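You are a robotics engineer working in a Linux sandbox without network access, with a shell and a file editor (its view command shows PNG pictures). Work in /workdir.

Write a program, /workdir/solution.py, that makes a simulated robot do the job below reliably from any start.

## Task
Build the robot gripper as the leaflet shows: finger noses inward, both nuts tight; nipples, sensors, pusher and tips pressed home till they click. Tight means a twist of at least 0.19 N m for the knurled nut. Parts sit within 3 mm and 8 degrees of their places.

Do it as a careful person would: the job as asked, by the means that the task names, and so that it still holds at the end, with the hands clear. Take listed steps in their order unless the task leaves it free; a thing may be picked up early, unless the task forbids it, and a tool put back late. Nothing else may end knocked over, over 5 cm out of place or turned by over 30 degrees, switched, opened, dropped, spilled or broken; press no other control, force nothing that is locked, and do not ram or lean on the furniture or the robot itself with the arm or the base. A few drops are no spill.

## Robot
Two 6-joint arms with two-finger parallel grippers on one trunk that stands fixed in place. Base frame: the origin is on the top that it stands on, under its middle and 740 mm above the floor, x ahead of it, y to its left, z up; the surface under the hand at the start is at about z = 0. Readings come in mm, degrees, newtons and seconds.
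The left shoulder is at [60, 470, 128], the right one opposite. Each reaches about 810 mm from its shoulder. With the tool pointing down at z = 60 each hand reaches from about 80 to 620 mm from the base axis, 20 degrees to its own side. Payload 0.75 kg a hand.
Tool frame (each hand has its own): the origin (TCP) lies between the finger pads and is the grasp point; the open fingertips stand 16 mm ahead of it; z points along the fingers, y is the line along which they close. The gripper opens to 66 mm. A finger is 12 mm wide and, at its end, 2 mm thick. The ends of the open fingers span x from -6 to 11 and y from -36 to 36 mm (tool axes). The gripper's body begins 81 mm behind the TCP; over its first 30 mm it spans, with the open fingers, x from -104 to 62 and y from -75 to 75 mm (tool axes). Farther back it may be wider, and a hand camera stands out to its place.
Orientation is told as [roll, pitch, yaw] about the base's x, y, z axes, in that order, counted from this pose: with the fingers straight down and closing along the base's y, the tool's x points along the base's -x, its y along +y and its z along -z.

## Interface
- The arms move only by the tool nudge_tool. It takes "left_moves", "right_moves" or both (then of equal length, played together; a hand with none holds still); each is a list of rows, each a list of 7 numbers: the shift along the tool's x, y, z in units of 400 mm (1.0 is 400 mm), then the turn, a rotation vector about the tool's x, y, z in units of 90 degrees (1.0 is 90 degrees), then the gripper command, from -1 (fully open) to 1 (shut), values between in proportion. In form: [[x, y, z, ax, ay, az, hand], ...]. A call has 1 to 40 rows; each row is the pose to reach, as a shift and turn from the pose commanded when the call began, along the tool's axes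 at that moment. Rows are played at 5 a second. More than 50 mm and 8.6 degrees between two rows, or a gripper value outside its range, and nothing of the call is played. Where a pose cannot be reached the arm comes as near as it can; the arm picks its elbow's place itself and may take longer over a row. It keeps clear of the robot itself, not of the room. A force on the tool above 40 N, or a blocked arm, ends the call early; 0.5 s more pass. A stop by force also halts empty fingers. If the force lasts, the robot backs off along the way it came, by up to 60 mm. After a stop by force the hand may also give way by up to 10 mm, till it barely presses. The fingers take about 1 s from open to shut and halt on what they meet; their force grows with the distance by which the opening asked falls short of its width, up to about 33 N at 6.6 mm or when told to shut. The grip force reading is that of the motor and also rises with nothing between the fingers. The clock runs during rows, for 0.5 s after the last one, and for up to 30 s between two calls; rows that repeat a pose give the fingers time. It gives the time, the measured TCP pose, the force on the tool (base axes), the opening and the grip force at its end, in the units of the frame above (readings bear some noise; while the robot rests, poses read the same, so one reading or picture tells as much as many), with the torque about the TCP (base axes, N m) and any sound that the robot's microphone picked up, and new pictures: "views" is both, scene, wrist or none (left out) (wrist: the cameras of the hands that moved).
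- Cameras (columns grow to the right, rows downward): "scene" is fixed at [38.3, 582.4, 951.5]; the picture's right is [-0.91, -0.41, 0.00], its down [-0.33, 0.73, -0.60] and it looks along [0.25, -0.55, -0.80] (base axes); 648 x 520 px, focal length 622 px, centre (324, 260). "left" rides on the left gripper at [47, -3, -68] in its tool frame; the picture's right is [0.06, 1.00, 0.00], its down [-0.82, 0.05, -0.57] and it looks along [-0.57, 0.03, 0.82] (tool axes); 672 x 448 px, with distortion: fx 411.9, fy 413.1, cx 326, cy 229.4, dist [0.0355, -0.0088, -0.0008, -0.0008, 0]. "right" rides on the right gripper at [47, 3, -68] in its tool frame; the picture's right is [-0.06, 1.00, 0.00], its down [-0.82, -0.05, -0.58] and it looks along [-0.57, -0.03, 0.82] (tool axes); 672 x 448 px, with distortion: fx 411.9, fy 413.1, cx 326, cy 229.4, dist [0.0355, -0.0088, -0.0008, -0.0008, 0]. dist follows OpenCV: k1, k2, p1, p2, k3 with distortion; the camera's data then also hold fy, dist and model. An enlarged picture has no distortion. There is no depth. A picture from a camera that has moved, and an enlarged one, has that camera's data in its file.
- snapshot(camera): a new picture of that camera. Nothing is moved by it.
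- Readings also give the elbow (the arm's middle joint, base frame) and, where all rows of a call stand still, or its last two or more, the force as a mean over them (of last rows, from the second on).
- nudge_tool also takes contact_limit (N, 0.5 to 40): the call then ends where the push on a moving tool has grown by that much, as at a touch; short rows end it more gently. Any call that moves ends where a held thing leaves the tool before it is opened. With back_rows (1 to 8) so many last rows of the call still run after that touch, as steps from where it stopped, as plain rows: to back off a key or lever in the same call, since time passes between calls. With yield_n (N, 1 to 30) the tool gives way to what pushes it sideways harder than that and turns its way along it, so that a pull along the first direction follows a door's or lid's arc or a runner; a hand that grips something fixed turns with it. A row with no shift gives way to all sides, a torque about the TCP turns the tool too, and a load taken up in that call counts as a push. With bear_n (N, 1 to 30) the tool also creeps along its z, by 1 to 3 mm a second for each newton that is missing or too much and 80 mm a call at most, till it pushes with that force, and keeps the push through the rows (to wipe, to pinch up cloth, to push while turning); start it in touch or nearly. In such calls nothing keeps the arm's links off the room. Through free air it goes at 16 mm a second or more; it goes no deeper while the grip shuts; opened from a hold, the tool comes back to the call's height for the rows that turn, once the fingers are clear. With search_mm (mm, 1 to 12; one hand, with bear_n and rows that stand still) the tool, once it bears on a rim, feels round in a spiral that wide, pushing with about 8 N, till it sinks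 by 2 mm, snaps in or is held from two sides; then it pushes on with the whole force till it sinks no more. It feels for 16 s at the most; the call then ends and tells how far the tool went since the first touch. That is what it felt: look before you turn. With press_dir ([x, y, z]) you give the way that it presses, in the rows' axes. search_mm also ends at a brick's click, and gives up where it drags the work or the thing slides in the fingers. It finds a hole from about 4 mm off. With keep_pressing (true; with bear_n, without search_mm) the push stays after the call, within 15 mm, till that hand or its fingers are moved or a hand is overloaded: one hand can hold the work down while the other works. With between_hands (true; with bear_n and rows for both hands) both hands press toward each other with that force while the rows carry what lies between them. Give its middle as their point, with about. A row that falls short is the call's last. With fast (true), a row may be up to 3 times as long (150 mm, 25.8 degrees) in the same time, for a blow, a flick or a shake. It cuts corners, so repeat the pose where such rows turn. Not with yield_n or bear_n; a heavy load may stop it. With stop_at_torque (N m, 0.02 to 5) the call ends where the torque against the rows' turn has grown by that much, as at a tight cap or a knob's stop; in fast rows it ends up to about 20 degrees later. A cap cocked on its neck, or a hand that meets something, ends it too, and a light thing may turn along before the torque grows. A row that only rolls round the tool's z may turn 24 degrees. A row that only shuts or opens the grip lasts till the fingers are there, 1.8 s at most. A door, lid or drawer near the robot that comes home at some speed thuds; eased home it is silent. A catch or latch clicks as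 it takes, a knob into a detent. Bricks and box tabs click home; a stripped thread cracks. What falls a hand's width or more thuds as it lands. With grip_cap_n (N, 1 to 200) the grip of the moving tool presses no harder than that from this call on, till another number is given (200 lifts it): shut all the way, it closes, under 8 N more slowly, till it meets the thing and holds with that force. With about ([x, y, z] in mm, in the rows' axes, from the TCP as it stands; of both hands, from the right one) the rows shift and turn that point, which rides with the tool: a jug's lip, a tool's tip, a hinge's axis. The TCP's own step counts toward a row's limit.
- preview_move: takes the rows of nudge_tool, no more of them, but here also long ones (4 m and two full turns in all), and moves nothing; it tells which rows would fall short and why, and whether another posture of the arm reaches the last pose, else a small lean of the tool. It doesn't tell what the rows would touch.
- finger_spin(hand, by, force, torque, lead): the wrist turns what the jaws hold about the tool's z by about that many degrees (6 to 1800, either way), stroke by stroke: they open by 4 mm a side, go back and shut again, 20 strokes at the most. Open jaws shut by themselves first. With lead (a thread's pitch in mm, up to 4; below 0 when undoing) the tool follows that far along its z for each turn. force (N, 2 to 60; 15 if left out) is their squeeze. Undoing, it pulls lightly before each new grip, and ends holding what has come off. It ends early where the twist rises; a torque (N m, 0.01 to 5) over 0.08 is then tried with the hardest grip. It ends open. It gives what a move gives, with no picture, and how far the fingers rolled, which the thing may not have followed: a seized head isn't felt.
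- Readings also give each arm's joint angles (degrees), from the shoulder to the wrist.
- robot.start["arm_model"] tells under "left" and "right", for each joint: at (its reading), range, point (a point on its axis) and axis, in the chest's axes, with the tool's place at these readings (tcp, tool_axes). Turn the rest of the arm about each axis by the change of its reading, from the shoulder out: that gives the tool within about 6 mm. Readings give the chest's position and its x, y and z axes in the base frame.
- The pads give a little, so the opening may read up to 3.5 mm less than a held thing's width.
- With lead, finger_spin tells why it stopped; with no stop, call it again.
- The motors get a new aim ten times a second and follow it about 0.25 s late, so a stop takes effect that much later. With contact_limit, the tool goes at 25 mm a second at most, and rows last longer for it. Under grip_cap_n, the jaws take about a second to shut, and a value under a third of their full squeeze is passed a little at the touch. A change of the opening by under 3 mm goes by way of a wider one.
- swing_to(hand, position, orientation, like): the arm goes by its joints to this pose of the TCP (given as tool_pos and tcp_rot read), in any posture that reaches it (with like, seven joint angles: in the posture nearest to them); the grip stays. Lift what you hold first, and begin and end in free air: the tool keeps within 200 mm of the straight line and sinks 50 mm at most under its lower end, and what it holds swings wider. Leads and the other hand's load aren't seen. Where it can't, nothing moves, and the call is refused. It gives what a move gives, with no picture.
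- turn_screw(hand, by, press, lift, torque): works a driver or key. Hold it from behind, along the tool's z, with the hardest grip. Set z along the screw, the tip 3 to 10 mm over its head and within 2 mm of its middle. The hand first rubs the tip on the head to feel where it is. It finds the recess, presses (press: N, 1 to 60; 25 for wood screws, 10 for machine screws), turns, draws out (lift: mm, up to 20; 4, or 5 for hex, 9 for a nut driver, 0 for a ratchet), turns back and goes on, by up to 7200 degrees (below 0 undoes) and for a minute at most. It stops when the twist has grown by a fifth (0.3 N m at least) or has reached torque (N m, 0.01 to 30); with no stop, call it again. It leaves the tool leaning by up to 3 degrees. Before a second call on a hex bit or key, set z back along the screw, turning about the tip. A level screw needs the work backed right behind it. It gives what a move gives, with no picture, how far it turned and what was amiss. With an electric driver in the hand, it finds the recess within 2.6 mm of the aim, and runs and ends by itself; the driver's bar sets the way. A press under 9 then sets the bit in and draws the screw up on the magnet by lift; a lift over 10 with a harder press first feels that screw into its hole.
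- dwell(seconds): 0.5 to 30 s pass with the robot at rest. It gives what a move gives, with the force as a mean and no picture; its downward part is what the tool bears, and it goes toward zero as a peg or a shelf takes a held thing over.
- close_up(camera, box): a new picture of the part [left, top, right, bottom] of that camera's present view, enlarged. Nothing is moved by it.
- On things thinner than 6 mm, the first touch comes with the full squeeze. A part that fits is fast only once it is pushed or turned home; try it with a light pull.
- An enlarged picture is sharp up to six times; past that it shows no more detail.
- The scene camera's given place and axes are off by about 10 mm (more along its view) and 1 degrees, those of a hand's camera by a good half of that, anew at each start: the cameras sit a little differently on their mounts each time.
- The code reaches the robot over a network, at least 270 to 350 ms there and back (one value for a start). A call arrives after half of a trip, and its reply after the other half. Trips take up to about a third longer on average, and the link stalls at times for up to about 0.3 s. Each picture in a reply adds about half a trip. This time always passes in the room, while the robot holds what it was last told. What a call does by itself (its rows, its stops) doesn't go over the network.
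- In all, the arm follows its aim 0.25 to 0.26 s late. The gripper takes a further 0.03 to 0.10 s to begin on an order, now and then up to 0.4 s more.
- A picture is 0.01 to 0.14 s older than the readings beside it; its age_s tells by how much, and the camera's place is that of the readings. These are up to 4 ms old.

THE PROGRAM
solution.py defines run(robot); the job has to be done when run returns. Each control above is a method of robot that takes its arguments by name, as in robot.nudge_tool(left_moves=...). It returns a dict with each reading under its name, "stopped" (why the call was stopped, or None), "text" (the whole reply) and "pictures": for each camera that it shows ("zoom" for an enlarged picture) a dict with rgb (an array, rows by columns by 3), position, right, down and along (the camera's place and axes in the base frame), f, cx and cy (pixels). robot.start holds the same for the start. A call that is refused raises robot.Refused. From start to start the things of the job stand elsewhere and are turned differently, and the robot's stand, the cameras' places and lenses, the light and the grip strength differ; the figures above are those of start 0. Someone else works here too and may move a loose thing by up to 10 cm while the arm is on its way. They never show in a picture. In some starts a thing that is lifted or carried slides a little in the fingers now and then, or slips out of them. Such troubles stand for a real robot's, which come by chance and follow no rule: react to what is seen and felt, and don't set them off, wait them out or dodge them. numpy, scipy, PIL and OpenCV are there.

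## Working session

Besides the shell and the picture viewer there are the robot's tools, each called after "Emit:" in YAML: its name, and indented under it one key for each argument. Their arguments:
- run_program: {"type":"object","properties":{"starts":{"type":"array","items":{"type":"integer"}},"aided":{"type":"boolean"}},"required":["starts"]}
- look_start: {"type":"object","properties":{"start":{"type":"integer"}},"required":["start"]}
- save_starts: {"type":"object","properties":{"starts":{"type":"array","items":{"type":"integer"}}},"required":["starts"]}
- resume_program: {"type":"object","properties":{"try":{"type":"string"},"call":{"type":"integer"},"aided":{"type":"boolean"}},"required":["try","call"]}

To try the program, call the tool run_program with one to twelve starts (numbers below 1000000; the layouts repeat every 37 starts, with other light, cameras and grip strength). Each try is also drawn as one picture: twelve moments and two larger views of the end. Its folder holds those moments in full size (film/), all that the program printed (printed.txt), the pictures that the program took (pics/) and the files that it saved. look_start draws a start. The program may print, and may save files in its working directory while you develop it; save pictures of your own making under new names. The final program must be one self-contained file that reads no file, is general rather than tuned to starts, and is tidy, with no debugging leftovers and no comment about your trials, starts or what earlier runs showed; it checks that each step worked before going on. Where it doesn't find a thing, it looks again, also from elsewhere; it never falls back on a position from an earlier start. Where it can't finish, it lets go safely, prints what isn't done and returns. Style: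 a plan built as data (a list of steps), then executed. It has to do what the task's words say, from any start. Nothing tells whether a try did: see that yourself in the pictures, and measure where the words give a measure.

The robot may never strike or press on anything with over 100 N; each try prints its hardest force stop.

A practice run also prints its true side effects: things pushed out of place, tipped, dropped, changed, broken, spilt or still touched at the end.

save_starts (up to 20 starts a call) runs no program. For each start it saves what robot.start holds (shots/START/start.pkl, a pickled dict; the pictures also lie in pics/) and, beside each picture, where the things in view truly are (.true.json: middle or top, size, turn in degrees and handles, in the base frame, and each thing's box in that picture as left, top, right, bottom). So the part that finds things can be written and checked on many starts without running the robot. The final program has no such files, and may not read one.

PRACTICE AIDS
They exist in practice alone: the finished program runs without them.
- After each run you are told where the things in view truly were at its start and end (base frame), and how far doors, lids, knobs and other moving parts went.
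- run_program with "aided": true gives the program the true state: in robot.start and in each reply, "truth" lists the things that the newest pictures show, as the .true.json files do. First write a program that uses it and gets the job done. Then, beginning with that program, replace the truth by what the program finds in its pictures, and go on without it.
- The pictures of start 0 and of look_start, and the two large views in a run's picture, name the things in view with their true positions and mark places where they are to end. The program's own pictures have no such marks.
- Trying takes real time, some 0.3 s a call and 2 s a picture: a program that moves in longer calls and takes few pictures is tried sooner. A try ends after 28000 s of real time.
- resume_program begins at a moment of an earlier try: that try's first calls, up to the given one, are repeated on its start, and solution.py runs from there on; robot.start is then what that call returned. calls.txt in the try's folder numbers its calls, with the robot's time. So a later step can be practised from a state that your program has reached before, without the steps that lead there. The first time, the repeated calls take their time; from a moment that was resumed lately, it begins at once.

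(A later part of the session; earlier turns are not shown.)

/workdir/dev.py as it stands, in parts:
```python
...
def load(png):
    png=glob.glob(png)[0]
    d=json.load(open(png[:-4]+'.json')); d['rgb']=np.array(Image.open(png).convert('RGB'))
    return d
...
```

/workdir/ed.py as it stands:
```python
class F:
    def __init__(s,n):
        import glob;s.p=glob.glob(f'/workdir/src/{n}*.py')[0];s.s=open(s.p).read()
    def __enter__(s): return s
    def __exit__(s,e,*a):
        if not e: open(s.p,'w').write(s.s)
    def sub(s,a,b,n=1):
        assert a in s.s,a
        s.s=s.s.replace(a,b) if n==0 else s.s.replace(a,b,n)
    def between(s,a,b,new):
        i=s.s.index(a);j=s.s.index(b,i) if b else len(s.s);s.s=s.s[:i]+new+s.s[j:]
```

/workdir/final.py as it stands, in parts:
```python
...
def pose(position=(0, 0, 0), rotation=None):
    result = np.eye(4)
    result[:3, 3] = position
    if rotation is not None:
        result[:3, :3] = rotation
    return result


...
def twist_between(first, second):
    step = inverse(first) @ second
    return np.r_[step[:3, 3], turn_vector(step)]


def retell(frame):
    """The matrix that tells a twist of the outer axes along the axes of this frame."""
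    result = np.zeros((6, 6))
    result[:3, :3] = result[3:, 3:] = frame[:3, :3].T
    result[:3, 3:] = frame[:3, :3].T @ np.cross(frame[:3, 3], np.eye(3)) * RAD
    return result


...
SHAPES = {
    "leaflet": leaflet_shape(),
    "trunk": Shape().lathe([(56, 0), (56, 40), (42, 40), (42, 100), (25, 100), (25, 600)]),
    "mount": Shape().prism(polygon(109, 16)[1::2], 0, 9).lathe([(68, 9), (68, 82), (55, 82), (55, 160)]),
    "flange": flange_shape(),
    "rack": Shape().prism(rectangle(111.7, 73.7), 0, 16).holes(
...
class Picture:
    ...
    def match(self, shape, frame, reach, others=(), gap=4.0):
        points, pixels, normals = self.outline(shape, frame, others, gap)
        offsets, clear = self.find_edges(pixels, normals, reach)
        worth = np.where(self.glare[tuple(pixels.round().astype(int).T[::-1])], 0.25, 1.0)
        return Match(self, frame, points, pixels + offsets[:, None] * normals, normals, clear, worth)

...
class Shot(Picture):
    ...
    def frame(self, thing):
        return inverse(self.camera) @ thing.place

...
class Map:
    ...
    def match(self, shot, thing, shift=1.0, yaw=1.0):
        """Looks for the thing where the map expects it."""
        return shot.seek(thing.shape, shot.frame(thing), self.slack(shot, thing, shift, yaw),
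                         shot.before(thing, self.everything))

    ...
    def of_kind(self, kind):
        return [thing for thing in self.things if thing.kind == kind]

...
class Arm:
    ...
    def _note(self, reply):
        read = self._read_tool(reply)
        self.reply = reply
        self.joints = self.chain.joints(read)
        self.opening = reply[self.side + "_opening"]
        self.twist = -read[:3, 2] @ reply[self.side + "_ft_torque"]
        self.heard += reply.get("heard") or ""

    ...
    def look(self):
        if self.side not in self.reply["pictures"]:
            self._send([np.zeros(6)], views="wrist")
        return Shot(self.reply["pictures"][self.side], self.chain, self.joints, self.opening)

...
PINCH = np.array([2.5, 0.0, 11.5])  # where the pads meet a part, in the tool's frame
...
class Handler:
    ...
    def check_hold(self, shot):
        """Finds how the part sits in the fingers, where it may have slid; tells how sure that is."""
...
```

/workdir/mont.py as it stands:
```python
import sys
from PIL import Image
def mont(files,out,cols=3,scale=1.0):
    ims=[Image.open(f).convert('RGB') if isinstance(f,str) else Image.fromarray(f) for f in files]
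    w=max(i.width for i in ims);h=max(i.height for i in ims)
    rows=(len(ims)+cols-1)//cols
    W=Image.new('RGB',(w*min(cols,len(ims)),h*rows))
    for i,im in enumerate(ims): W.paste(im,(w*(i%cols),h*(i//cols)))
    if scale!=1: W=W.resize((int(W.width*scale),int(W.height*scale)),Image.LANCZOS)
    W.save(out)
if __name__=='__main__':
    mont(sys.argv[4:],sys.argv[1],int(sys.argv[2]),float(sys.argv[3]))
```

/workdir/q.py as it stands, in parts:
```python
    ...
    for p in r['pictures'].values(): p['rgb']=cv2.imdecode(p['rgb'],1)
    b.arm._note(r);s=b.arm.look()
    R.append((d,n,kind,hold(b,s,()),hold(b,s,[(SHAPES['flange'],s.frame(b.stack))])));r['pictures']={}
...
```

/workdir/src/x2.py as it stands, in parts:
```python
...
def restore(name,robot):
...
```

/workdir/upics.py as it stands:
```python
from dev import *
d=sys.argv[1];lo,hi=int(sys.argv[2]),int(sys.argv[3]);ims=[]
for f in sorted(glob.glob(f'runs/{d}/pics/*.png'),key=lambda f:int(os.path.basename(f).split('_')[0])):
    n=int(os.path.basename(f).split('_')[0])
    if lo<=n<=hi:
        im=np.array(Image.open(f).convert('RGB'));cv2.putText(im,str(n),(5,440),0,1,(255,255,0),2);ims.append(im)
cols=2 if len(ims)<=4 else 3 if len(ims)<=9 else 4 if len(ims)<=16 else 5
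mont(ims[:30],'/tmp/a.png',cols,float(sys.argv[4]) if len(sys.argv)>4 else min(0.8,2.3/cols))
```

```bash
cd /workdir && sed -i "s/^    b.arm._note(r);s=b.arm.look()/    if b.arm.side not in r['pictures'] or n-m>12: continue\n    b.arm._note(r);s=b.arm.look()/" q.py && python3 q.py
```

```text
pin 3 q [0.34 0.46 0.59] n [23. 28. 38.] rms [0.38 0.5  1.4  1.07 0.8  0.07] max [1.6 2.  9.3 6.4 3.3 0.6]
pin 4 q [0.   0.57 0.84] n [ 0.   7.2 20. ] rms [0.31 0.48 0.7  1.24 0.76 0.04] max [2.3 3.1 6.4 7.7 5.6 0.4]
    045_start13 318 0.57 8 [ 0.1  0.1  0.  -0.2 -0.2 -0. ] | 0.73 11 [ 0.1  0.1  3.1 -0.3  0.1  0. ]
    046_start1 291 0.85 18 [ 0.3 -0.1  0.1 -0.3 -1.3 -0. ] | 0.94 17 [ 1.2 -0.3  0.5 -0.9 -3.6 -0. ]
    053_start25 294 0.68 7 [ 0.2  0.3 -0.1 -0.2  0.1 -0. ] | 0.79 10 [ 0.7  0.6  2.4 -1.6  1.6  0. ]
    053_start37 189 0.7 20 [ 0.4  0.1  0.  -0.  -1.6 -0. ] | 0.9 20 [ 2.3 -0.   0.4 -0.1 -5.6  0.1]
    053_start41 267 0.74 21 [-0.1 -0.6  0.1  1.5 -0.4  0. ] | 0.84 22 [ 0.6  2.1  2.2  4.7 -1.3 -0. ]
    053_start44 196 0.0 3 [ 0. -0.  0. -0.  0. -0.] | 0.61 18 [ 0.1  0.1  6.4 -0.6  0.3  0. ]
    053_start49 226 0.47 25 [-0.  -0.2 -0.1 -1.  -0.4  0. ] | 0.87 26 [ 0.6 -3.1  0.4 -7.7 -1.5  0.4]
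    056_start38 301 0.75 21 [-0.1 -0.5  0.1 -1.3  0.3 -0. ] | 0.97 19 [-0.4 -1.4  0.8 -4.1  1.1  0. ]
    056_start38 302 0.78 20 [-0.1 -0.5  0.1 -1.2  0.3 -0. ] | 0.97 19 [-0.4 -1.5  0.9 -4.3  1.1  0. ]
    057_start55 247 0.58 31 [ 0.1  0.3  0.1  0.8 -0.2 -0. ] | 0.79 27 [ 0.5  1.8  0.5  5.  -1.4 -0. ]
    064_start85 497 0.73 20 [-0.1 -0.4  0.1 -1.6  0.5  0. ] | 0.95 20 [-0.4 -1.7  0.8 -4.9  1.4  0. ]
    064_start85 498 0.81 20 [-0.2 -0.7  0.2 -1.8  0.5  0. ] | 0.91 21 [-0.3 -1.4  0.7 -3.6  1.1  0. ]
sensor 3 q [0.44 0.68 0.74] n [100. 104. 120.] rms [0.26 0.23 0.3  0.48 0.54 0.  ] max [1.5 1.2 1.7 2.4 2.6 0. ]
sensor 4 q [0.46 0.7  0.78] n [ 84.  95. 109.] rms [0.27 0.21 0.27 0.42 0.63 0.  ] max [1.4 0.6 1.6 1.4 2.7 0. ]
    053_start23 117 0.46 96 [ 1.6  0.3 -0.1  0.2 -1.8 -0. ] | 0.61 96 [ 0.3  0.1 -1.6  0.4 -1.6 -0. ]
    053_start23 118 0.48 95 [ 1.5  0.4 -0.1  0.6 -1.3  0. ] | 0.72 89 [ 0.9  0.5 -1.1  1.2 -2.7 -0. ]
nipple 3 q [0.65 0.84 0.89] n [109. 112. 118.] rms [0.51 0.2  0.12 0.43 1.16 0.44] max [2.3 0.7 0.5 1.5 6.1 1.9]
nipple 4 q [0.65 0.86 0.91] n [ 93.  97. 113.] rms [0.48 0.19 0.12 0.43 1.11 0.4 ] max [2.1 0.7 0.5 1.5 5.7 1.6]
```

```bash
cd /workdir && cat > q.py <<'E'
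from ed import F
with F('i_') as f:
    f.sub('''        lever = retell(pose(-PINCH) @ arm.held)

''','''        lever = retell(pose(-PINCH) @ arm.held)
        others = [(SHAPES["flange"], shot.frame(thing)) for thing in self.table.of_kind("flange")]

''')
    f.sub('''lever @ slack @ lever.T, (10, 6, 4, 2.5, 1.5))''','''lever @ slack @ lever.T, (10, 6, 4, 2.5, 1.5), others)''')
    f.sub('''        if slid.quality > match.quality + 0.08:''','''        if slid.quality > match.quality + max(0.08, 1 - len(match.points) / 30):''')
E
python3 q.py; sed -n '/def see_seated/,/def aim/p' src/i_job.py; cat > q.py <<'E'
import glob,re,collections,numpy as np
np.set_printoptions(precision=2,suppress=True,linewidth=170)
S=collections.defaultdict(list);Q=collections.defaultdict(list);ev=[]
for f in sorted(glob.glob('runs/0[4-6]*/log.txt')):
    L=open(f).read().split('\n');d=f[5:8]+'_'+f[14:-8]
    if not L[0].startswith('SURVEY'): continue
    kind=None
    for i,l in enumerate(L):
        if l.startswith('=== STEP'): kind=l.split()[4];act=l.split()[3]
        if kind=='pusher' and d in('057_56','064_3723','064_87'): continue
        if l.startswith('SEATED'):
            z=float(l.strip(' ]').split()[-1]);S[kind].append(z)
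            if z>2.5 or z<-3: ev.append((d,kind,l))
        if re.match('LOOSE|PRESS AGAIN',l): ev.append((d,kind,l))
        m=re.match(r'\d+ (seen|seated) (\w+) ([\d.]+)',l)
        if m and '!!' not in L[i+1]: Q[m[1],m[2]].append(float(m[3]))
        m=re.match(r'\d+ held ([\d.]+).*?(SLID ([\d.]+).*)?$',l)
        if m: Q['held',kind].append(max(float(m[1]),float(m[3] or 0)))
        m=re.match(r'\d+ stack ([\d.]+) ([\d.]+) (\d+)',l)
        if m and int(m[3])>=50: Q['stack',kind].append(float(m[1]));Q['stackw',kind].append(float(m[2]))
for k in S: print(k,np.percentile(S[k],[0,5,50,95,100]),' '.join(f"{w} {np.sort(Q[w,k])[:3]}" for w in('seen','held','seated','stack','stackw')))
for e in ev: print(*e)
E
python3 q.py
```

```text
    def see_seated(self, step):
        """How high over its seat the picture shows the step's part; it is struck off if it is not there."""
        shot, shape = self.arm.look(), SHAPES[step.kind]
        seen = self.see_stack(shot)
        seen = self.stack.place if seen is None else seen
        place, others = self.member(shot, seen, step.kind, step.seat[:3])
        self.target = seen @ levelled(place, step.seat[2])
        frame = inverse(shot.camera) @ self.target
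        match = max((shot.fit(shape, frame @ pose(UP * height), spread(0.3, 0.3, 1.5, 0.3, 0.3, 2), others=others)
                     for height in (0, 3, 6)), key=lambda option: option.quality)
        if step.base != "flange":
            in_play = shot.seek(shape, frame, spread(1.2, 1.2, 0.7, 1, 1, 3), others)
            log(N(), '    play', round(match.quality, 2), round(twist_between(frame, match.frame)[2], 1), round(in_play.quality, 2))
            match = in_play if in_play.quality > match.quality - 0.1 else match
        log(N(), '  seated', step.kind, round(match.quality, 2), len(match.points), twist_between(frame, match.frame))
        if match.quality < 0.35 and len(match.points) > 30:
            self.rebuild(step, None)
            raise Mishap(f"the {step.kind} is not in its place")
        return twist_between(frame, match.frame)[2]

    def aim(self, step, seat):
sensor [-1.48 -0.3   0.25  1.19  1.88] seen [0.56 0.56 0.58] held [0.5  0.56 0.6 ] seated [0.65 0.67 0.69] stack [0.21 0.61 0.65] stackw [0.15 0.52 0.56]
nipple [-1.21 -0.62 -0.04  0.66  1.67] seen [0.49 0.59 0.63] held [0.58 0.63 0.63] seated [0.5  0.58 0.64] stack [0.52 0.53 0.56] stackw [0.42 0.44 0.47]
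ring [-0.7  -0.55 -0.15  0.38  0.86] seen [0.53 0.62 0.62] held [0.9 0.9 0.9] seated [0.91 0.93 0.93] stack [0.69 0.7  0.73] stackw [0.61 0.62 0.63]
pin [-9.25 -0.9  -0.03  1.11  1.76] seen [0.53 0.57 0.57] held [0.34 0.35 0.4 ] seated [0.75 0.77 0.79] stack [0.75 0.76 0.76] stackw [0.66 0.66 0.67]
housing [-0.85 -0.47  0.17  0.65  0.92] seen [0.81 0.96 0.97] held [0.81 0.82 0.85] seated [0.93 0.94 0.94] stack [0.53 0.55 0.65] stackw [0.44 0.46 0.53]
piston [-0.46 -0.02  0.43  0.96  1.3 ] seen [0.66 0.67 0.7 ] held [0.42 0.43 0.43] seated [0.82 0.82 0.83] stack [0.57 0.61 0.62] stackw [0.49 0.51 0.51]
guide [-1.   -0.66 -0.2   0.49  0.86] seen [0.91 0.91 0.92] held [0.8 0.8 0.8] seated [0.86 0.87 0.9 ] stack [0.66 0.67 0.68] stackw [0.56 0.58 0.58]
slide [-0.83 -0.49  0.17  1.01  1.51] seen [0.43 0.44 0.6 ] held [0.33 0.56 0.61] seated [0.65 0.71 0.73] stack [0.59 0.6  0.6 ] stackw [0.4  0.45 0.45]
cover [-0.99 -0.47  0.08  0.87  1.52] seen [0.85 0.86 0.86] held [0.33 0.39 0.4 ] seated [0.79 0.84 0.84] stack [0.6  0.62 0.63] stackw [0.54 0.55 0.57]
pusher [-0.61 -0.33  0.58  1.48  1.95] seen [0.59 0.64 0.69] held [0.75 0.75 0.76] seated [0.77 0.82 0.83] stack [0.57 0.58 0.59] stackw [0.49 0.49 0.49]
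nut [-1.95 -0.4   0.4   1.37  1.91] seen [0.51 0.52 0.54] held [0.78 0.8  0.8 ] seated [0. 0. 0.] stack [0.37 0.41 0.41] stackw [0.32 0.33 0.34]
finger [-1.78 -1.21 -0.11  0.85  1.16] seen [0.5 0.5 0.5] held [0.6  0.6  0.61] seated [0.51 0.71 0.72] stack [0.5  0.52 0.53] stackw [0.42 0.42 0.43]
tip [-22.9   -1.72  -0.24   0.91   1.6 ] seen [0.5  0.51 0.54] held [0.74 0.74 0.74] seated [0.51 0.62 0.63] stack [0.44 0.48 0.48] stackw [0.32 0.39 0.4 ]
045_10 sensor PRESS AGAIN snappop
045_10 sensor LOOSE -0.2324733127275067
045_12 nipple PRESS AGAIN snappop
045_5 sensor PRESS AGAIN snappop
045_5 sensor LOOSE -0.12986793113864792
045_8 tip SEATED 1 [ -6.69 8.19 -22.9 ]
046_16 slide LOOSE 6.502572136826032
056_43 tip SEATED 0 [-0.74 3. -3.28]
057_55 pin SEATED 0 [-1.22 -2.03 -9.25]
057_55 pin SEATED 1 [ 1.18 -0.66 -8.26]
```

```bash
cd /workdir && python3 fin.py && cp final.py solution.py
cat > q.py <<'E'
from dev import *
D=pickle.load(open('/tmp/pressed.pkl','rb'))
for d,n,kind,m,r in [x for x in D if x[0]=='057_start55']:
    b=restore(f'runs/{d}/m{m}.pkl',None)
    for p in r['pictures'].values(): p['rgb']=cv2.imdecode(p['rgb'],1)
    if b.arm.side in r['pictures']: b.arm._note(r);h=b.arm.held;b.check_hold(b.arm.look());print(kind,n,twist_between(h,b.arm.held))
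E
python3 q.py | grep -v held
```

```text
lines 2226 unused []
undefined set()
long []
nipple 127 [ 0.35  0.13  0.07  0.28 -0.09 -0.42]
nipple 208 [ 0.17  0.13 -0.06  0.56 -0.57 -0.05]
pin 247 [ 0.49  1.77  0.53  5.03 -1.38 -0.  ]
pin 267 [ 0. -0. -0.  0. -0.  0.]
pin 268 [ 0. -0. -0.  0. -0.  0.]
pin 276 [ 0. -0. -0.  0. -0. -0.]
```

Emit:
run_program:
  starts: [27,28,29,30,31,32,33,34,35,36]

```text
start 27: the program ran to its end; ended at 1755 s after 893 calls; force stops 0; side effects: none; picture: runs/066_start27/film.png
truly, at the start (base frame, mm): gripper flange middle [338.0, 102.0, 37.0], turned -86.0 degrees; dowel pin middle [115.0, -98.0, 15.0], turned -70.0 degrees; dowel pin middle [216.0, 93.0, 15.0], turned -139.0 degrees; orange cushion ring middle [220.0, -286.0, 5.0], turned -119.0 degrees; yellow housing middle [161.0, 209.0, 12.0], turned 164.0 degrees; piston middle [429.0, -370.0, 24.0], turned 22.0 degrees; blue guide plate middle [300.0, 340.0, 7.0], turned -97.0 degrees; jaw slide middle [185.0, -387.0, 18.0], turned -125.0 degrees; jaw slide middle [134.0, -46.0, 18.0], turned -70.0 degrees; black cover plate middle [404.0, 341.0, 5.0], turned -100.0 degrees; gripper finger middle [462.0, 154.0, 24.0], turned -93.0 degrees; gripper finger middle [436.0, -253.0, 24.0], turned 121.0 degrees; brass hose nipple middle [516.0, -40.0, 17.0], turned -102.0 degrees; brass hose nipple middle [476.0, -398.0, 17.0], turned 107.0 degrees; green sensor middle [363.0, -163.0, 18.0], turned -130.0 degrees; green sensor middle [405.0, -184.0, 18.0], turned -174.0 degrees
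truly, at the end (base frame, mm): gripper flange middle [335.0, 105.0, 37.0], turned -86.0 degrees; yellow housing middle [356.0, 107.0, 26.0], turned 93.0 degrees; blue guide plate middle [357.0, 105.0, 45.0], turned -86.0 degrees; black cover plate middle [356.0, 107.0, 56.0], turned -86.0 degrees; gripper finger middle [355.0, 134.0, 86.0], turned -86.0 degrees; gripper finger middle [359.0, 78.0, 86.0], turned 93.0 degrees; brass hose nipple middle [301.0, 123.0, 21.0], turned -26.0 degrees; brass hose nipple middle [304.0, 81.0, 21.0], turned 94.0 degrees; green sensor middle [298.0, 165.0, 22.0], turned -27.0 degrees; green sensor middle [307.0, 40.0, 22.0], turned -128.0 degrees; knurled nut middle [352.0, 180.0, 70.0], turned 30.0 degrees; knurled nut middle [361.0, 32.0, 70.0], turned 144.0 degrees; white pusher middle [356.0, 106.0, 72.0], turned -125.0 degrees; red finger tip middle [358.0, 85.0, 112.0], turned 15.0 degrees; red finger tip middle [355.0, 127.0, 112.0], turned -97.0 degrees; pin holder middle [290.0, -145.0, 8.0], turned -90.0 degrees
tighten nut: twist of 0.37 N m
tighten nut: twist of 0.33 N m
The gripper is built.

start 28: the program ran to its end; ended at 1639 s after 856 calls; force stops 0; side effects: none; picture: runs/066_start28/film.png
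truly, at the start (base frame, mm): gripper flange middle [315.0, 15.0, 37.0], turned 174.0 degrees; dowel pin middle [384.0, 106.0, 15.0], turned -25.0 degrees; dowel pin middle [521.0, -403.0, 15.0], turned 114.0 degrees; orange cushion ring middle [566.0, -344.0, 5.0], turned -70.0 degrees; yellow housing middle [164.0, 193.0, 12.0], turned -139.0 degrees; piston middle [204.0, -382.0, 24.0], turned -134.0 degrees; blue guide plate middle [321.0, 270.0, 7.0], turned -75.0 degrees; jaw slide middle [474.0, 203.0, 18.0], turned 22.0 degrees; jaw slide middle [462.0, -300.0, 18.0], turned -62.0 degrees; black cover plate middle [552.0, 277.0, 5.0], turned 8.0 degrees; gripper finger middle [341.0, -371.0, 24.0], turned -36.0 degrees; gripper finger middle [495.0, -187.0, 24.0], turned 156.0 degrees; brass hose nipple middle [402.0, -189.0, 17.0], turned 105.0 degrees; brass hose nipple middle [452.0, -53.0, 17.0], turned 53.0 degrees; green sensor middle [81.0, -64.0, 18.0], turned 60.0 degrees; green sensor middle [186.0, -21.0, 18.0], turned 76.0 degrees
truly, at the end (base frame, mm): gripper flange middle [304.0, -4.0, 37.0], turned 169.0 degrees; yellow housing middle [300.0, -26.0, 26.0], turned 169.0 degrees; piston middle [300.0, -25.0, 48.0], turned -107.0 degrees; blue guide plate middle [299.0, -26.0, 45.0], turned 169.0 degrees; jaw slide middle [332.0, -33.0, 60.0], turned -11.0 degrees; jaw slide middle [266.0, -20.0, 60.0], turned -11.0 degrees; black cover plate middle [299.0, -26.0, 56.0], turned -11.0 degrees; gripper finger middle [271.0, -21.0, 86.0], turned -11.0 degrees; gripper finger middle [328.0, -32.0, 86.0], turned 169.0 degrees; brass hose nipple middle [289.0, 31.0, 21.0], turned 169.0 degrees; brass hose nipple middle [330.0, 24.0, 21.0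], turned 110.0 degrees; green sensor middle [248.0, 39.0, 22.0], turned 26.0 degrees; green sensor middle [372.0, 16.0, 22.0], turned 42.0 degrees; knurled nut middle [227.0, -12.0, 70.0], turned 13.0 degrees; knurled nut middle [373.0, -39.0, 70.0], turned -50.0 degrees; white pusher middle [300.0, -25.0, 72.0], turned 98.0 degrees
tighten nut: twist of 0.34 N m
tighten nut: twist of 0.34 N m
The gripper is built.

start 29: the program ran to its end; ended at 1676 s after 907 calls; force stops 0; side effects: none; picture: runs/066_start29/film.png
truly, at the start (base frame, mm): gripper flange middle [258.0, 61.0, 37.0], turned 171.0 degrees; dowel pin middle [363.0, -66.0, 15.0], turned -11.0 degrees; orange cushion ring middle [453.0, -48.0, 5.0], turned -19.0 degrees; yellow housing middle [240.0, 338.0, 12.0], turned -54.0 degrees; piston middle [417.0, -194.0, 24.0], turned 70.0 degrees; blue guide plate middle [367.0, 338.0, 7.0], turned -92.0 degrees; jaw slide middle [395.0, -9.0, 18.0], turned 117.0 degrees; black cover plate middle [537.0, 391.0, 5.0], turned 17.0 degrees; gripper finger middle [557.0, -230.0, 24.0], turned -63.0 degrees; gripper finger middle [491.0, 115.0, 24.0], turned 122.0 degrees; brass hose nipple middle [336.0, 218.0, 17.0], turned 122.0 degrees; brass hose nipple middle [203.0, -76.0, 17.0], turned -144.0 degrees; green sensor middle [412.0, 152.0, 18.0], turned -48.0 degrees; green sensor middle [443.0, -267.0, 18.0], turned -45.0 degrees; knurled nut middle [452.0, 6.0, 9.0], turned -158.0 degrees; knurled nut middle [621.0, -270.0, 9.0], turned 26.0 degrees
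truly, at the end (base frame, mm): gripper flange middle [256.0, 66.0, 37.0], turned 171.0 degrees; yellow housing middle [252.0, 45.0, 26.0], turned -9.0 degrees; blue guide plate middle [252.0, 44.0, 45.0], turned -9.0 degrees; black cover plate middle [253.0, 44.0, 56.0], turned -9.0 degrees; gripper finger middle [223.0, 50.0, 86.0], turned -9.0 degrees; gripper finger middle [279.0, 39.0, 86.0], turned 171.0 degrees; brass hose nipple middle [282.0, 95.0, 21.0], turned 171.0 degrees; green sensor middle [323.0, 88.0, 22.0], turned -53.0 degrees; green sensor middle [199.0, 108.0, 22.0], turned 12.0 degrees; knurled nut middle [326.0, 33.0, 70.0], turned 144.0 degrees; knurled nut middle [179.0, 56.0, 70.0], turned 42.0 degrees; white pusher middle [253.0, 45.0, 72.0], turned 143.0 degrees; red finger tip middle [230.0, 49.0, 112.0], turned 64.0 degrees; red finger tip middle [272.0, 40.0, 112.0], turned 122.0 degrees; pin holder middle [290.0, -95.0, 8.0], turned -90.0 degrees
tighten nut: twist of 0.36 N m
mount nut: the nut is not where it was
tighten nut: twist of 0.33 N m
The gripper is built.

start 30: the program ran to its end; ended at 1735 s after 890 calls; force stops 0; side effects: none; picture: runs/066_start30/film.png
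truly, at the start (base frame, mm): gripper flange middle [329.0, 132.0, 37.0], turned 179.0 degrees; dowel pin middle [382.0, -138.0, 15.0], turned 100.0 degrees; dowel pin middle [341.0, 55.0, 15.0], turned 27.0 degrees; orange cushion ring middle [626.0, -219.0, 5.0], turned -5.0 degrees; yellow housing middle [87.0, 266.0, 12.0], turned -118.0 degrees; piston middle [386.0, -34.0, 24.0], turned 1.0 degrees; blue guide plate middle [306.0, 390.0, 7.0], turned -75.0 degrees; jaw slide middle [489.0, -58.0, 18.0], turned -21.0 degrees; jaw slide middle [268.0, -192.0, 18.0], turned -7.0 degrees; black cover plate middle [457.0, 310.0, 5.0], turned 77.0 degrees; gripper finger middle [219.0, 23.0, 24.0], turned 145.0 degrees; gripper finger middle [386.0, -238.0, 24.0], turned -94.0 degrees; brass hose nipple middle [382.0, 257.0, 17.0], turned -135.0 degrees; brass hose nipple middle [432.0, -83.0, 17.0], turned -14.0 degrees; knurled nut middle [349.0, -284.0, 9.0], turned 173.0 degrees; knurled nut middle [55.0, -79.0, 9.0], turned 135.0 degrees
truly, at the end (base frame, mm): gripper flange middle [319.0, 151.0, 37.0], turned 177.0 degrees; yellow housing middle [317.0, 130.0, 26.0], turned -3.0 degrees; blue guide plate middle [317.0, 130.0, 45.0], turned -3.0 degrees; jaw slide middle [350.0, 129.0, 60.0], turned -4.0 degrees; jaw slide middle [284.0, 133.0, 60.0], turned 177.0 degrees; black cover plate middle [317.0, 130.0, 56.0], turned 177.0 degrees; gripper finger middle [345.0, 129.0, 86.0], turned 176.0 degrees; gripper finger middle [288.0, 133.0, 86.0], turned -4.0 degrees; brass hose nipple middle [342.0, 182.0, 21.0], turned -123.0 degrees; green sensor middle [384.0, 180.0, 22.0], turned 79.0 degrees; knurled nut middle [244.0, 134.0, 70.0], turned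 -177.0 degrees; knurled nut middle [391.0, 125.0, 70.0], turned -127.0 degrees; white pusher middle [318.0, 131.0, 72.0], turned -48.0 degrees; red finger tip middle [338.0, 129.0, 112.0], turned -62.0 degrees; red finger tip middle [296.0, 132.0, 112.0], turned 106.0 degrees; pin holder middle [290.0, -95.0, 8.0], turned -90.0 degrees
mount ring: the ring is not where it was
mount ring: the fingers missed the ring
tighten nut: twist of 0.32 N m
tighten nut: twist of 0.36 N m
The gripper is built.

start 31: the program ran to its end; ended at 1647 s after 890 calls; force stops 0; side effects: none; picture: runs/066_start31/film.png
truly, at the start (base frame, mm): gripper flange middle [357.0, 35.0, 37.0], turned -90.0 degrees; dowel pin middle [252.0, -36.0, 15.0], turned 62.0 degrees; dowel pin middle [486.0, -414.0, 15.0], turned -11.0 degrees; orange cushion ring middle [504.0, -168.0, 5.0], turned 28.0 degrees; yellow housing middle [230.0, 185.0, 12.0], turned 83.0 degrees; piston middle [494.0, -349.0, 24.0], turned 129.0 degrees; blue guide plate middle [390.0, 307.0, 7.0], turned 95.0 degrees; jaw slide middle [152.0, -298.0, 18.0], turned -171.0 degrees; jaw slide middle [423.0, -135.0, 18.0], turned 91.0 degrees; black cover plate middle [480.0, 207.0, 5.0], turned 79.0 degrees; gripper finger middle [519.0, -61.0, 24.0], turned 27.0 degrees; gripper finger middle [138.0, -359.0, 24.0], turned 50.0 degrees; brass hose nipple middle [59.0, -143.0, 17.0], turned -36.0 degrees; brass hose nipple middle [191.0, -427.0, 17.0], turned 32.0 degrees; green sensor middle [419.0, -460.0, 18.0], turned 49.0 degrees; green sensor middle [199.0, -84.0, 18.0], turned 116.0 degrees
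truly, at the end (base frame, mm): gripper flange middle [351.0, 36.0, 37.0], turned -91.0 degrees; yellow housing middle [373.0, 35.0, 26.0], turned 89.0 degrees; blue guide plate middle [373.0, 35.0, 45.0], turned -91.0 degrees; jaw slide middle [373.0, 3.0, 60.0], turned 89.0 degrees; black cover plate middle [373.0, 35.0, 56.0], turned -91.0 degrees; gripper finger middle [373.0, 63.0, 86.0], turned -92.0 degrees; gripper finger middle [373.0, 7.0, 86.0], turned 89.0 degrees; brass hose nipple middle [319.0, 57.0, 21.0], turned -151.0 degrees; brass hose nipple middle [319.0, 15.0, 21.0], turned 30.0 degrees; green sensor middle [318.0, -27.0, 22.0], turned 77.0 degrees; green sensor middle [320.0, 99.0, 22.0], turned 120.0 degrees; knurled nut middle [374.0, 109.0, 70.0], turned -122.0 degrees; knurled nut middle [372.0, -39.0, 70.0], turned 21.0 degrees; white pusher middle [374.0, 36.0, 72.0], turned -6.0 degrees; red finger tip middle [373.0, 14.0, 112.0], turned 150.0 degrees; red finger tip middle [372.0, 56.0, 112.0], turned 108.0 degrees
tighten nut: twist of 0.33 N m
tighten nut: twist of 0.32 N m
The gripper is built.

start 32: the program ran to its end; ended at 1836 s after 1020 calls; force stops 0; side effects: none; picture: runs/066_start32/film.png
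truly, at the start (base frame, mm): gripper flange middle [323.0, 27.0, 37.0], turned -134.0 degrees; dowel pin middle [106.0, 84.0, 15.0], turned 141.0 degrees; dowel pin middle [476.0, 150.0, 15.0], turned 145.0 degrees; orange cushion ring middle [215.0, -340.0, 5.0], turned -15.0 degrees; yellow housing middle [226.0, 384.0, 12.0], turned 89.0 degrees; piston middle [152.0, -295.0, 24.0], turned 21.0 degrees; blue guide plate middle [333.0, 237.0, 7.0], turned -107.0 degrees; jaw slide middle [450.0, -136.0, 18.0], turned 95.0 degrees; jaw slide middle [365.0, -404.0, 18.0], turned -107.0 degrees; black cover plate middle [568.0, 318.0, 5.0], turned 162.0 degrees; gripper finger middle [154.0, -219.0, 24.0], turned 5.0 degrees; gripper finger middle [539.0, -215.0, 24.0], turned -78.0 degrees; brass hose nipple middle [408.0, -282.0, 17.0], turned 122.0 degrees; brass hose nipple middle [405.0, -137.0, 17.0], turned 25.0 degrees; green sensor middle [448.0, -13.0, 18.0], turned -86.0 degrees; green sensor middle [154.0, -144.0, 18.0], turned -100.0 degrees
truly, at the end (base frame, mm): gripper flange middle [317.0, 35.0, 37.0], turned -129.0 degrees; yellow housing middle [333.0, 21.0, 26.0], turned -129.0 degrees; blue guide plate middle [333.0, 21.0, 45.0], turned 51.0 degrees; black cover plate middle [333.0, 21.0, 56.0], turned 51.0 degrees; gripper finger middle [314.0, -1.0, 86.0], turned 51.0 degrees; gripper finger middle [351.0, 44.0, 86.0], turned -131.0 degrees; brass hose nipple middle [279.0, 39.0, 21.0], turned 111.0 degrees; brass hose nipple middle [306.0, 72.0, 21.0], turned 110.0 degrees; green sensor middle [333.0, 104.0, 22.0], turned -44.0 degrees; green sensor middle [252.0, 7.0, 22.0], turned -91.0 degrees; knurled nut middle [287.0, -36.0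, 70.0], turned 53.0 degrees; knurled nut middle [381.0, 78.0, 70.0], turned -104.0 degrees; white pusher middle [334.0, 21.0, 72.0], turned 132.0 degrees; red finger tip middle [346.0, 38.0, 112.0], turned 23.0 degrees; red finger tip middle [319.0, 5.0, 112.0], turned 118.0 degrees; pin holder middle [290.0, -195.0, 8.0], turned -90.0 degrees
mount guide: the guide is not where it was
tighten nut: twist of 0.29 N m
tighten nut: twist of 0.31 N m
The gripper is built.

start 33: the program ran to its end; ended at 1615 s after 804 calls; force stops 0; side effects: none; picture: runs/066_start33/film.png
truly, at the start (base frame, mm): gripper flange middle [342.0, 129.0, 37.0], turned -87.0 degrees; dowel pin middle [350.0, -28.0, 15.0], turned -85.0 degrees; dowel pin middle [433.0, 288.0, 15.0], turned 71.0 degrees; orange cushion ring middle [220.0, -164.0, 5.0], turned -11.0 degrees; yellow housing middle [218.0, 353.0, 12.0], turned -106.0 degrees; piston middle [170.0, 19.0, 24.0], turned 83.0 degrees; blue guide plate middle [345.0, 396.0, 7.0], turned -99.0 degrees; jaw slide middle [169.0, -305.0, 18.0], turned 89.0 degrees; jaw slide middle [480.0, -42.0, 18.0], turned -51.0 degrees; black cover plate middle [561.0, 461.0, 5.0], turned 84.0 degrees; gripper finger middle [445.0, -249.0, 24.0], turned 124.0 degrees; gripper finger middle [497.0, 180.0, 24.0], turned 111.0 degrees; brass hose nipple middle [419.0, -184.0, 17.0], turned -161.0 degrees; brass hose nipple middle [501.0, 80.0, 17.0], turned -67.0 degrees; green sensor middle [436.0, 140.0, 18.0], turned 22.0 degrees; green sensor middle [257.0, 97.0, 18.0], turned 12.0 degrees
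truly, at the end (base frame, mm): gripper flange middle [337.0, 134.0, 37.0], turned -88.0 degrees; yellow housing middle [358.0, 136.0, 26.0], turned -88.0 degrees; blue guide plate middle [359.0, 134.0, 45.0], turned -88.0 degrees; black cover plate middle [358.0, 136.0, 56.0], turned -88.0 degrees; gripper finger middle [358.0, 164.0, 86.0], turned -88.0 degrees; gripper finger middle [361.0, 107.0, 86.0], turned 92.0 degrees; brass hose nipple middle [305.0, 112.0, 21.0], turned -147.0 degrees; brass hose nipple middle [304.0, 154.0, 21.0], turned -88.0 degrees; green sensor middle [307.0, 70.0, 22.0], turned 14.0 degrees; green sensor middle [302.0, 196.0, 22.0], turned 71.0 degrees; knurled nut middle [355.0, 209.0, 70.0], turned -82.0 degrees; knurled nut middle [362.0, 61.0, 70.0], turned -15.0 degrees; white pusher middle [358.0, 135.0, 72.0], turned 89.0 degrees; red finger tip middle [359.0, 156.0, 112.0], turned -29.0 degrees; red finger tip middle [360.0, 114.0, 112.0], turned -103.0 degrees; pin holder middle [290.0, -95.0, 8.0], turned -90.0 degrees
tighten nut: twist of 0.34 N m
tighten nut: twist of 0.33 N m
mount finger: no finger is there to be taken
The gripper is built.

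start 34: the program ran to its end; ended at 1069 s after 509 calls; force stops 0; side effects: none; picture: runs/066_start34/film.png
truly, at the start (base frame, mm): gripper flange middle [358.0, 128.0, 37.0], turned -87.0 degrees; dowel pin middle [141.0, 185.0, 15.0], turned 105.0 degrees; dowel pin middle [391.0, -5.0, 15.0], turned 58.0 degrees; orange cushion ring middle [230.0, -1.0, 5.0], turned 156.0 degrees; yellow housing middle [274.0, 331.0, 12.0], turned -95.0 degrees; piston middle [423.0, -237.0, 24.0], turned -106.0 degrees; blue guide plate middle [468.0, 370.0, 7.0], turned -85.0 degrees; jaw slide middle [494.0, 0.0, 18.0], turned 11.0 degrees; jaw slide middle [349.0, -216.0, 18.0], turned -29.0 degrees; black cover plate middle [454.0, 175.0, 5.0], turned -89.0 degrees; gripper finger middle [254.0, 138.0, 24.0], turned -86.0 degrees; gripper finger middle [536.0, -210.0, 24.0], turned -21.0 degrees; brass hose nipple middle [162.0, -35.0, 17.0], turned 10.0 degrees; brass hose nipple middle [467.0, -134.0, 17.0], turned -140.0 degrees; green sensor middle [373.0, -151.0, 18.0], turned -13.0 degrees; green sensor middle [300.0, -265.0, 18.0], turned -143.0 degrees
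truly, at the end (base frame, mm): gripper flange middle [358.0, 128.0, 37.0], turned -87.0 degrees; yellow housing middle [380.0, 129.0, 26.0], turned -87.0 degrees; piston middle [379.0, 129.0, 48.0], turned -26.0 degrees; blue guide plate middle [379.0, 130.0, 45.0], turned -87.0 degrees; jaw slide middle [377.0, 163.0, 60.0], turned -87.0 degrees; jaw slide middle [381.0, 97.0, 60.0], turned 93.0 degrees; black cover plate middle [454.0, 175.0, 5.0], turned -89.0 degrees; gripper finger middle [254.0, 138.0, 24.0], turned -86.0 degrees; gripper finger middle [536.0, -210.0, 24.0], turned -21.0 degrees; brass hose nipple middle [325.0, 148.0, 21.0], turned 32.0 degrees; brass hose nipple middle [327.0, 106.0, 21.0], turned -27.0 degrees; green sensor middle [323.0, 190.0, 22.0], turned 77.0 degrees; green sensor middle [329.0, 64.0, 22.0], turned 175.0 degrees; knurled nut middle [180.0, -136.0, 9.0], turned 16.0 degrees; knurled nut middle [256.0, -215.0, 9.0], turned 99.0 degrees; white pusher middle [201.0, 72.0, 8.0], turned 53.0 degrees
mount cover: no cover is there to be taken
mount cover: no cover is there to be taken
mount cover: no cover is there to be taken
mount cover: no cover is there to be taken
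mount cover: no cover is there to be taken
mount cover: no cover is there to be taken
mount cover: no cover is there to be taken
mount cover: no cover is there to be taken
mount cover: no cover is there to be taken
mount cover: no cover is there to be taken
mount cover: no cover is there to be taken
mount cover: no cover is there to be taken
mount cover: no cover is there to be taken
mount cover: no cover is there to be taken
Not done: mount cover, mount pusher, mount nut, tighten nut, mount nut, tighten nut, mount finger, mount finger, mount tip, mount tip

start 35: the program ran to its end; ended at 1565 s after 853 calls; force stops 0; side effects: none; picture: runs/066_start35/film.png
truly, at the start (base frame, mm): gripper flange middle [380.0, -105.0, 37.0], turned 8.0 degrees; dowel pin middle [79.0, -153.0, 15.0], turned 103.0 degrees; dowel pin middle [412.0, -369.0, 15.0], turned 131.0 degrees; orange cushion ring middle [486.0, -414.0, 5.0], turned -120.0 degrees; yellow housing middle [72.0, 219.0, 12.0], turned -155.0 degrees; piston middle [367.0, -220.0, 24.0], turned 1.0 degrees; blue guide plate middle [296.0, 150.0, 7.0], turned -104.0 degrees; jaw slide middle [315.0, -388.0, 18.0], turned -56.0 degrees; jaw slide middle [226.0, 8.0, 18.0], turned 162.0 degrees; black cover plate middle [420.0, 98.0, 5.0], turned -65.0 degrees; gripper finger middle [207.0, -91.0, 24.0], turned -39.0 degrees; gripper finger middle [143.0, -154.0, 24.0], turned 104.0 degrees; brass hose nipple middle [260.0, -506.0, 17.0], turned -29.0 degrees; brass hose nipple middle [181.0, -385.0, 17.0], turned 51.0 degrees; green sensor middle [140.0, -67.0, 18.0], turned -85.0 degrees; green sensor middle [392.0, -458.0, 18.0], turned 62.0 degrees
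truly, at the end (base frame, mm): gripper flange middle [377.0, -111.0, 37.0], turned 9.0 degrees; yellow housing middle [374.0, -89.0, 26.0], turned -171.0 degrees; blue guide plate middle [373.0, -89.0, 45.0], turned -171.0 degrees; black cover plate middle [372.0, -89.0, 56.0], turned -171.0 degrees; gripper finger middle [346.0, -94.0, 86.0], turned 9.0 degrees; gripper finger middle [402.0, -85.0, 86.0], turned -171.0 degrees; knurled nut middle [300.0, -100.0, 70.0], turned -171.0 degrees; knurled nut middle [446.0, -78.0, 70.0], turned -3.0 degrees; white pusher middle [373.0, -89.0, 72.0], turned -17.0 degrees; red finger tip middle [353.0, -93.0, 112.0], turned -21.0 degrees; red finger tip middle [395.0, -87.0, 112.0], turned 28.0 degrees; pin holder middle [240.0, -295.0, 8.0], turned -90.0 degrees
mount slide: the part slipped out of the fingers
tighten nut: twist of 0.34 N m
tighten nut: twist of 0.34 N m
The gripper is built.

start 36: the program ran to its end; ended at 1443 s after 821 calls; force stops 0; side effects: none; picture: runs/066_start36/film.png
truly, at the start (base frame, mm): gripper flange middle [231.0, 54.0, 37.0], turned -174.0 degrees; dowel pin middle [275.0, -106.0, 15.0], turned -118.0 degrees; orange cushion ring middle [378.0, -363.0, 5.0], turned 69.0 degrees; yellow housing middle [94.0, 171.0, 12.0], turned 91.0 degrees; piston middle [139.0, -360.0, 24.0], turned 35.0 degrees; blue guide plate middle [294.0, 264.0, 7.0], turned -139.0 degrees; jaw slide middle [438.0, -455.0, 18.0], turned 65.0 degrees; jaw slide middle [405.0, -78.0, 18.0], turned -170.0 degrees; black cover plate middle [439.0, 296.0, 5.0], turned -83.0 degrees; gripper finger middle [166.0, -206.0, 24.0], turned 142.0 degrees; gripper finger middle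 [413.0, 81.0, 24.0], turned -46.0 degrees; brass hose nipple middle [653.0, -326.0, 17.0], turned -140.0 degrees; brass hose nipple middle [323.0, -104.0, 17.0], turned 83.0 degrees; green sensor middle [123.0, -50.0, 18.0], turned -122.0 degrees; green sensor middle [324.0, -326.0, 18.0], turned -40.0 degrees; knurled nut middle [545.0, -220.0, 9.0], turned 6.0 degrees
truly, at the end (base frame, mm): gripper flange middle [229.0, 59.0, 37.0], turned -175.0 degrees; yellow housing middle [231.0, 37.0, 26.0], turned -175.0 degrees; blue guide plate middle [230.0, 37.0, 45.0], turned -175.0 degrees; jaw slide middle [197.0, 34.0, 60.0], turned -176.0 degrees; jaw slide middle [263.0, 39.0, 60.0], turned -175.0 degrees; black cover plate middle [230.0, 36.0, 56.0], turned 5.0 degrees; gripper finger middle [202.0, 35.0, 86.0], turned 4.0 degrees; gripper finger middle [258.0, 39.0, 86.0], turned -175.0 degrees; brass hose nipple middle [205.0, 89.0, 21.0], turned -56.0 degrees; brass hose nipple middle [247.0, 92.0, 21.0], turned -175.0 degrees; green sensor middle [289.0, 96.0, 22.0], turned -118.0 degrees; green sensor middle [163.0, 86.0, 22.0], turned 4.0 degrees; knurled nut middle [304.0, 43.0, 70.0], turned -7.0 degrees; knurled nut middle [157.0, 31.0, 70.0], turned 147.0 degrees; white pusher middle [231.0, 37.0, 72.0], turned -57.0 degrees; red finger tip middle [250.0, 39.0, 112.0], turned 68.0 degrees
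tighten nut: twist of 0.36 N m
tighten nut: twist of 0.33 N m
The gripper is built.
```

```bash
cd /workdir && cp solution.py final_v1.py && cp -r src src_v1; ls runs/066_start28/film; python3 -c "
from PIL import Image
print(Image.open('runs/066_start28/film.png').size)"
```

```text
00_0s.png
01_36s.png
02_98s.png
03_173s.png
04_271s.png
05_375s.png
06_574s.png
07_789s.png
08_975s.png
09_1140s.png
10_1404s.png
11_1639s.png
(1280, 1000)
```

View /workdir/runs/066_start34/film.png

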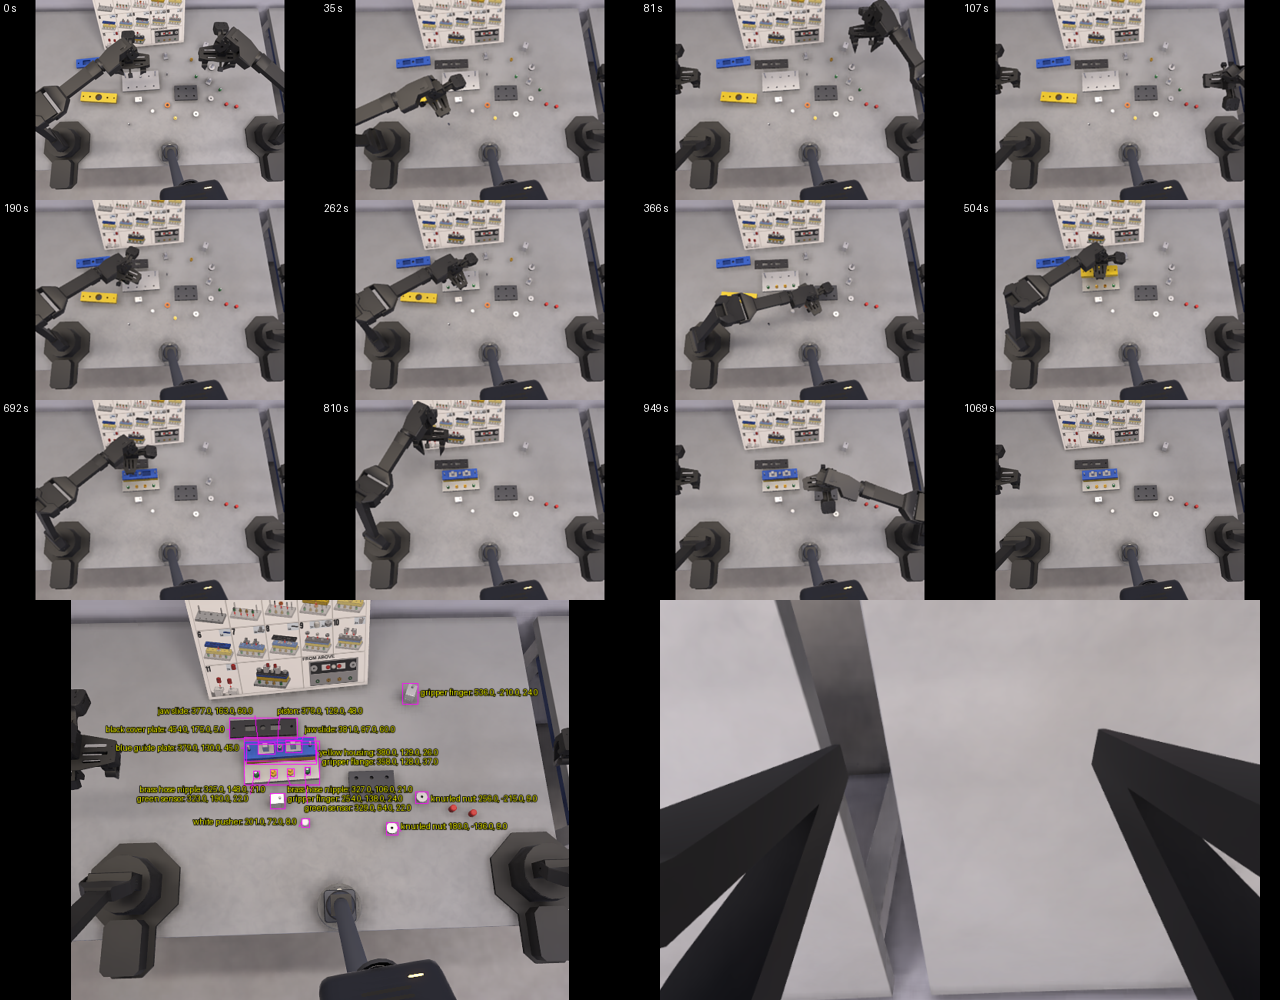

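```bash
cd /workdir && cmp solution.py final_v1.py && echo same && ls runs/066_start28 runs/066_start28/film && wc -l solution.py src/*.py
```

```text
same
runs/066_start28:
calls.txt
film
film.png
pics
printed.txt
solution.py

runs/066_start28/film:
00_0s.png
01_36s.png
02_98s.png
03_173s.png
04_271s.png
05_375s.png
06_574s.png
07_789s.png
08_975s.png
09_1140s.png
10_1404s.png
11_1639s.png
  2225 solution.py
   276 src/a_geom.py
    95 src/b_parts.py
   250 src/c_view.py
   127 src/d_kin.py
   381 src/e_world.py
   219 src/f_arm.py
    37 src/g_survey.py
   247 src/h_plan.py
   620 src/i_job.py
    76 src/x2.py
  4553 total
```

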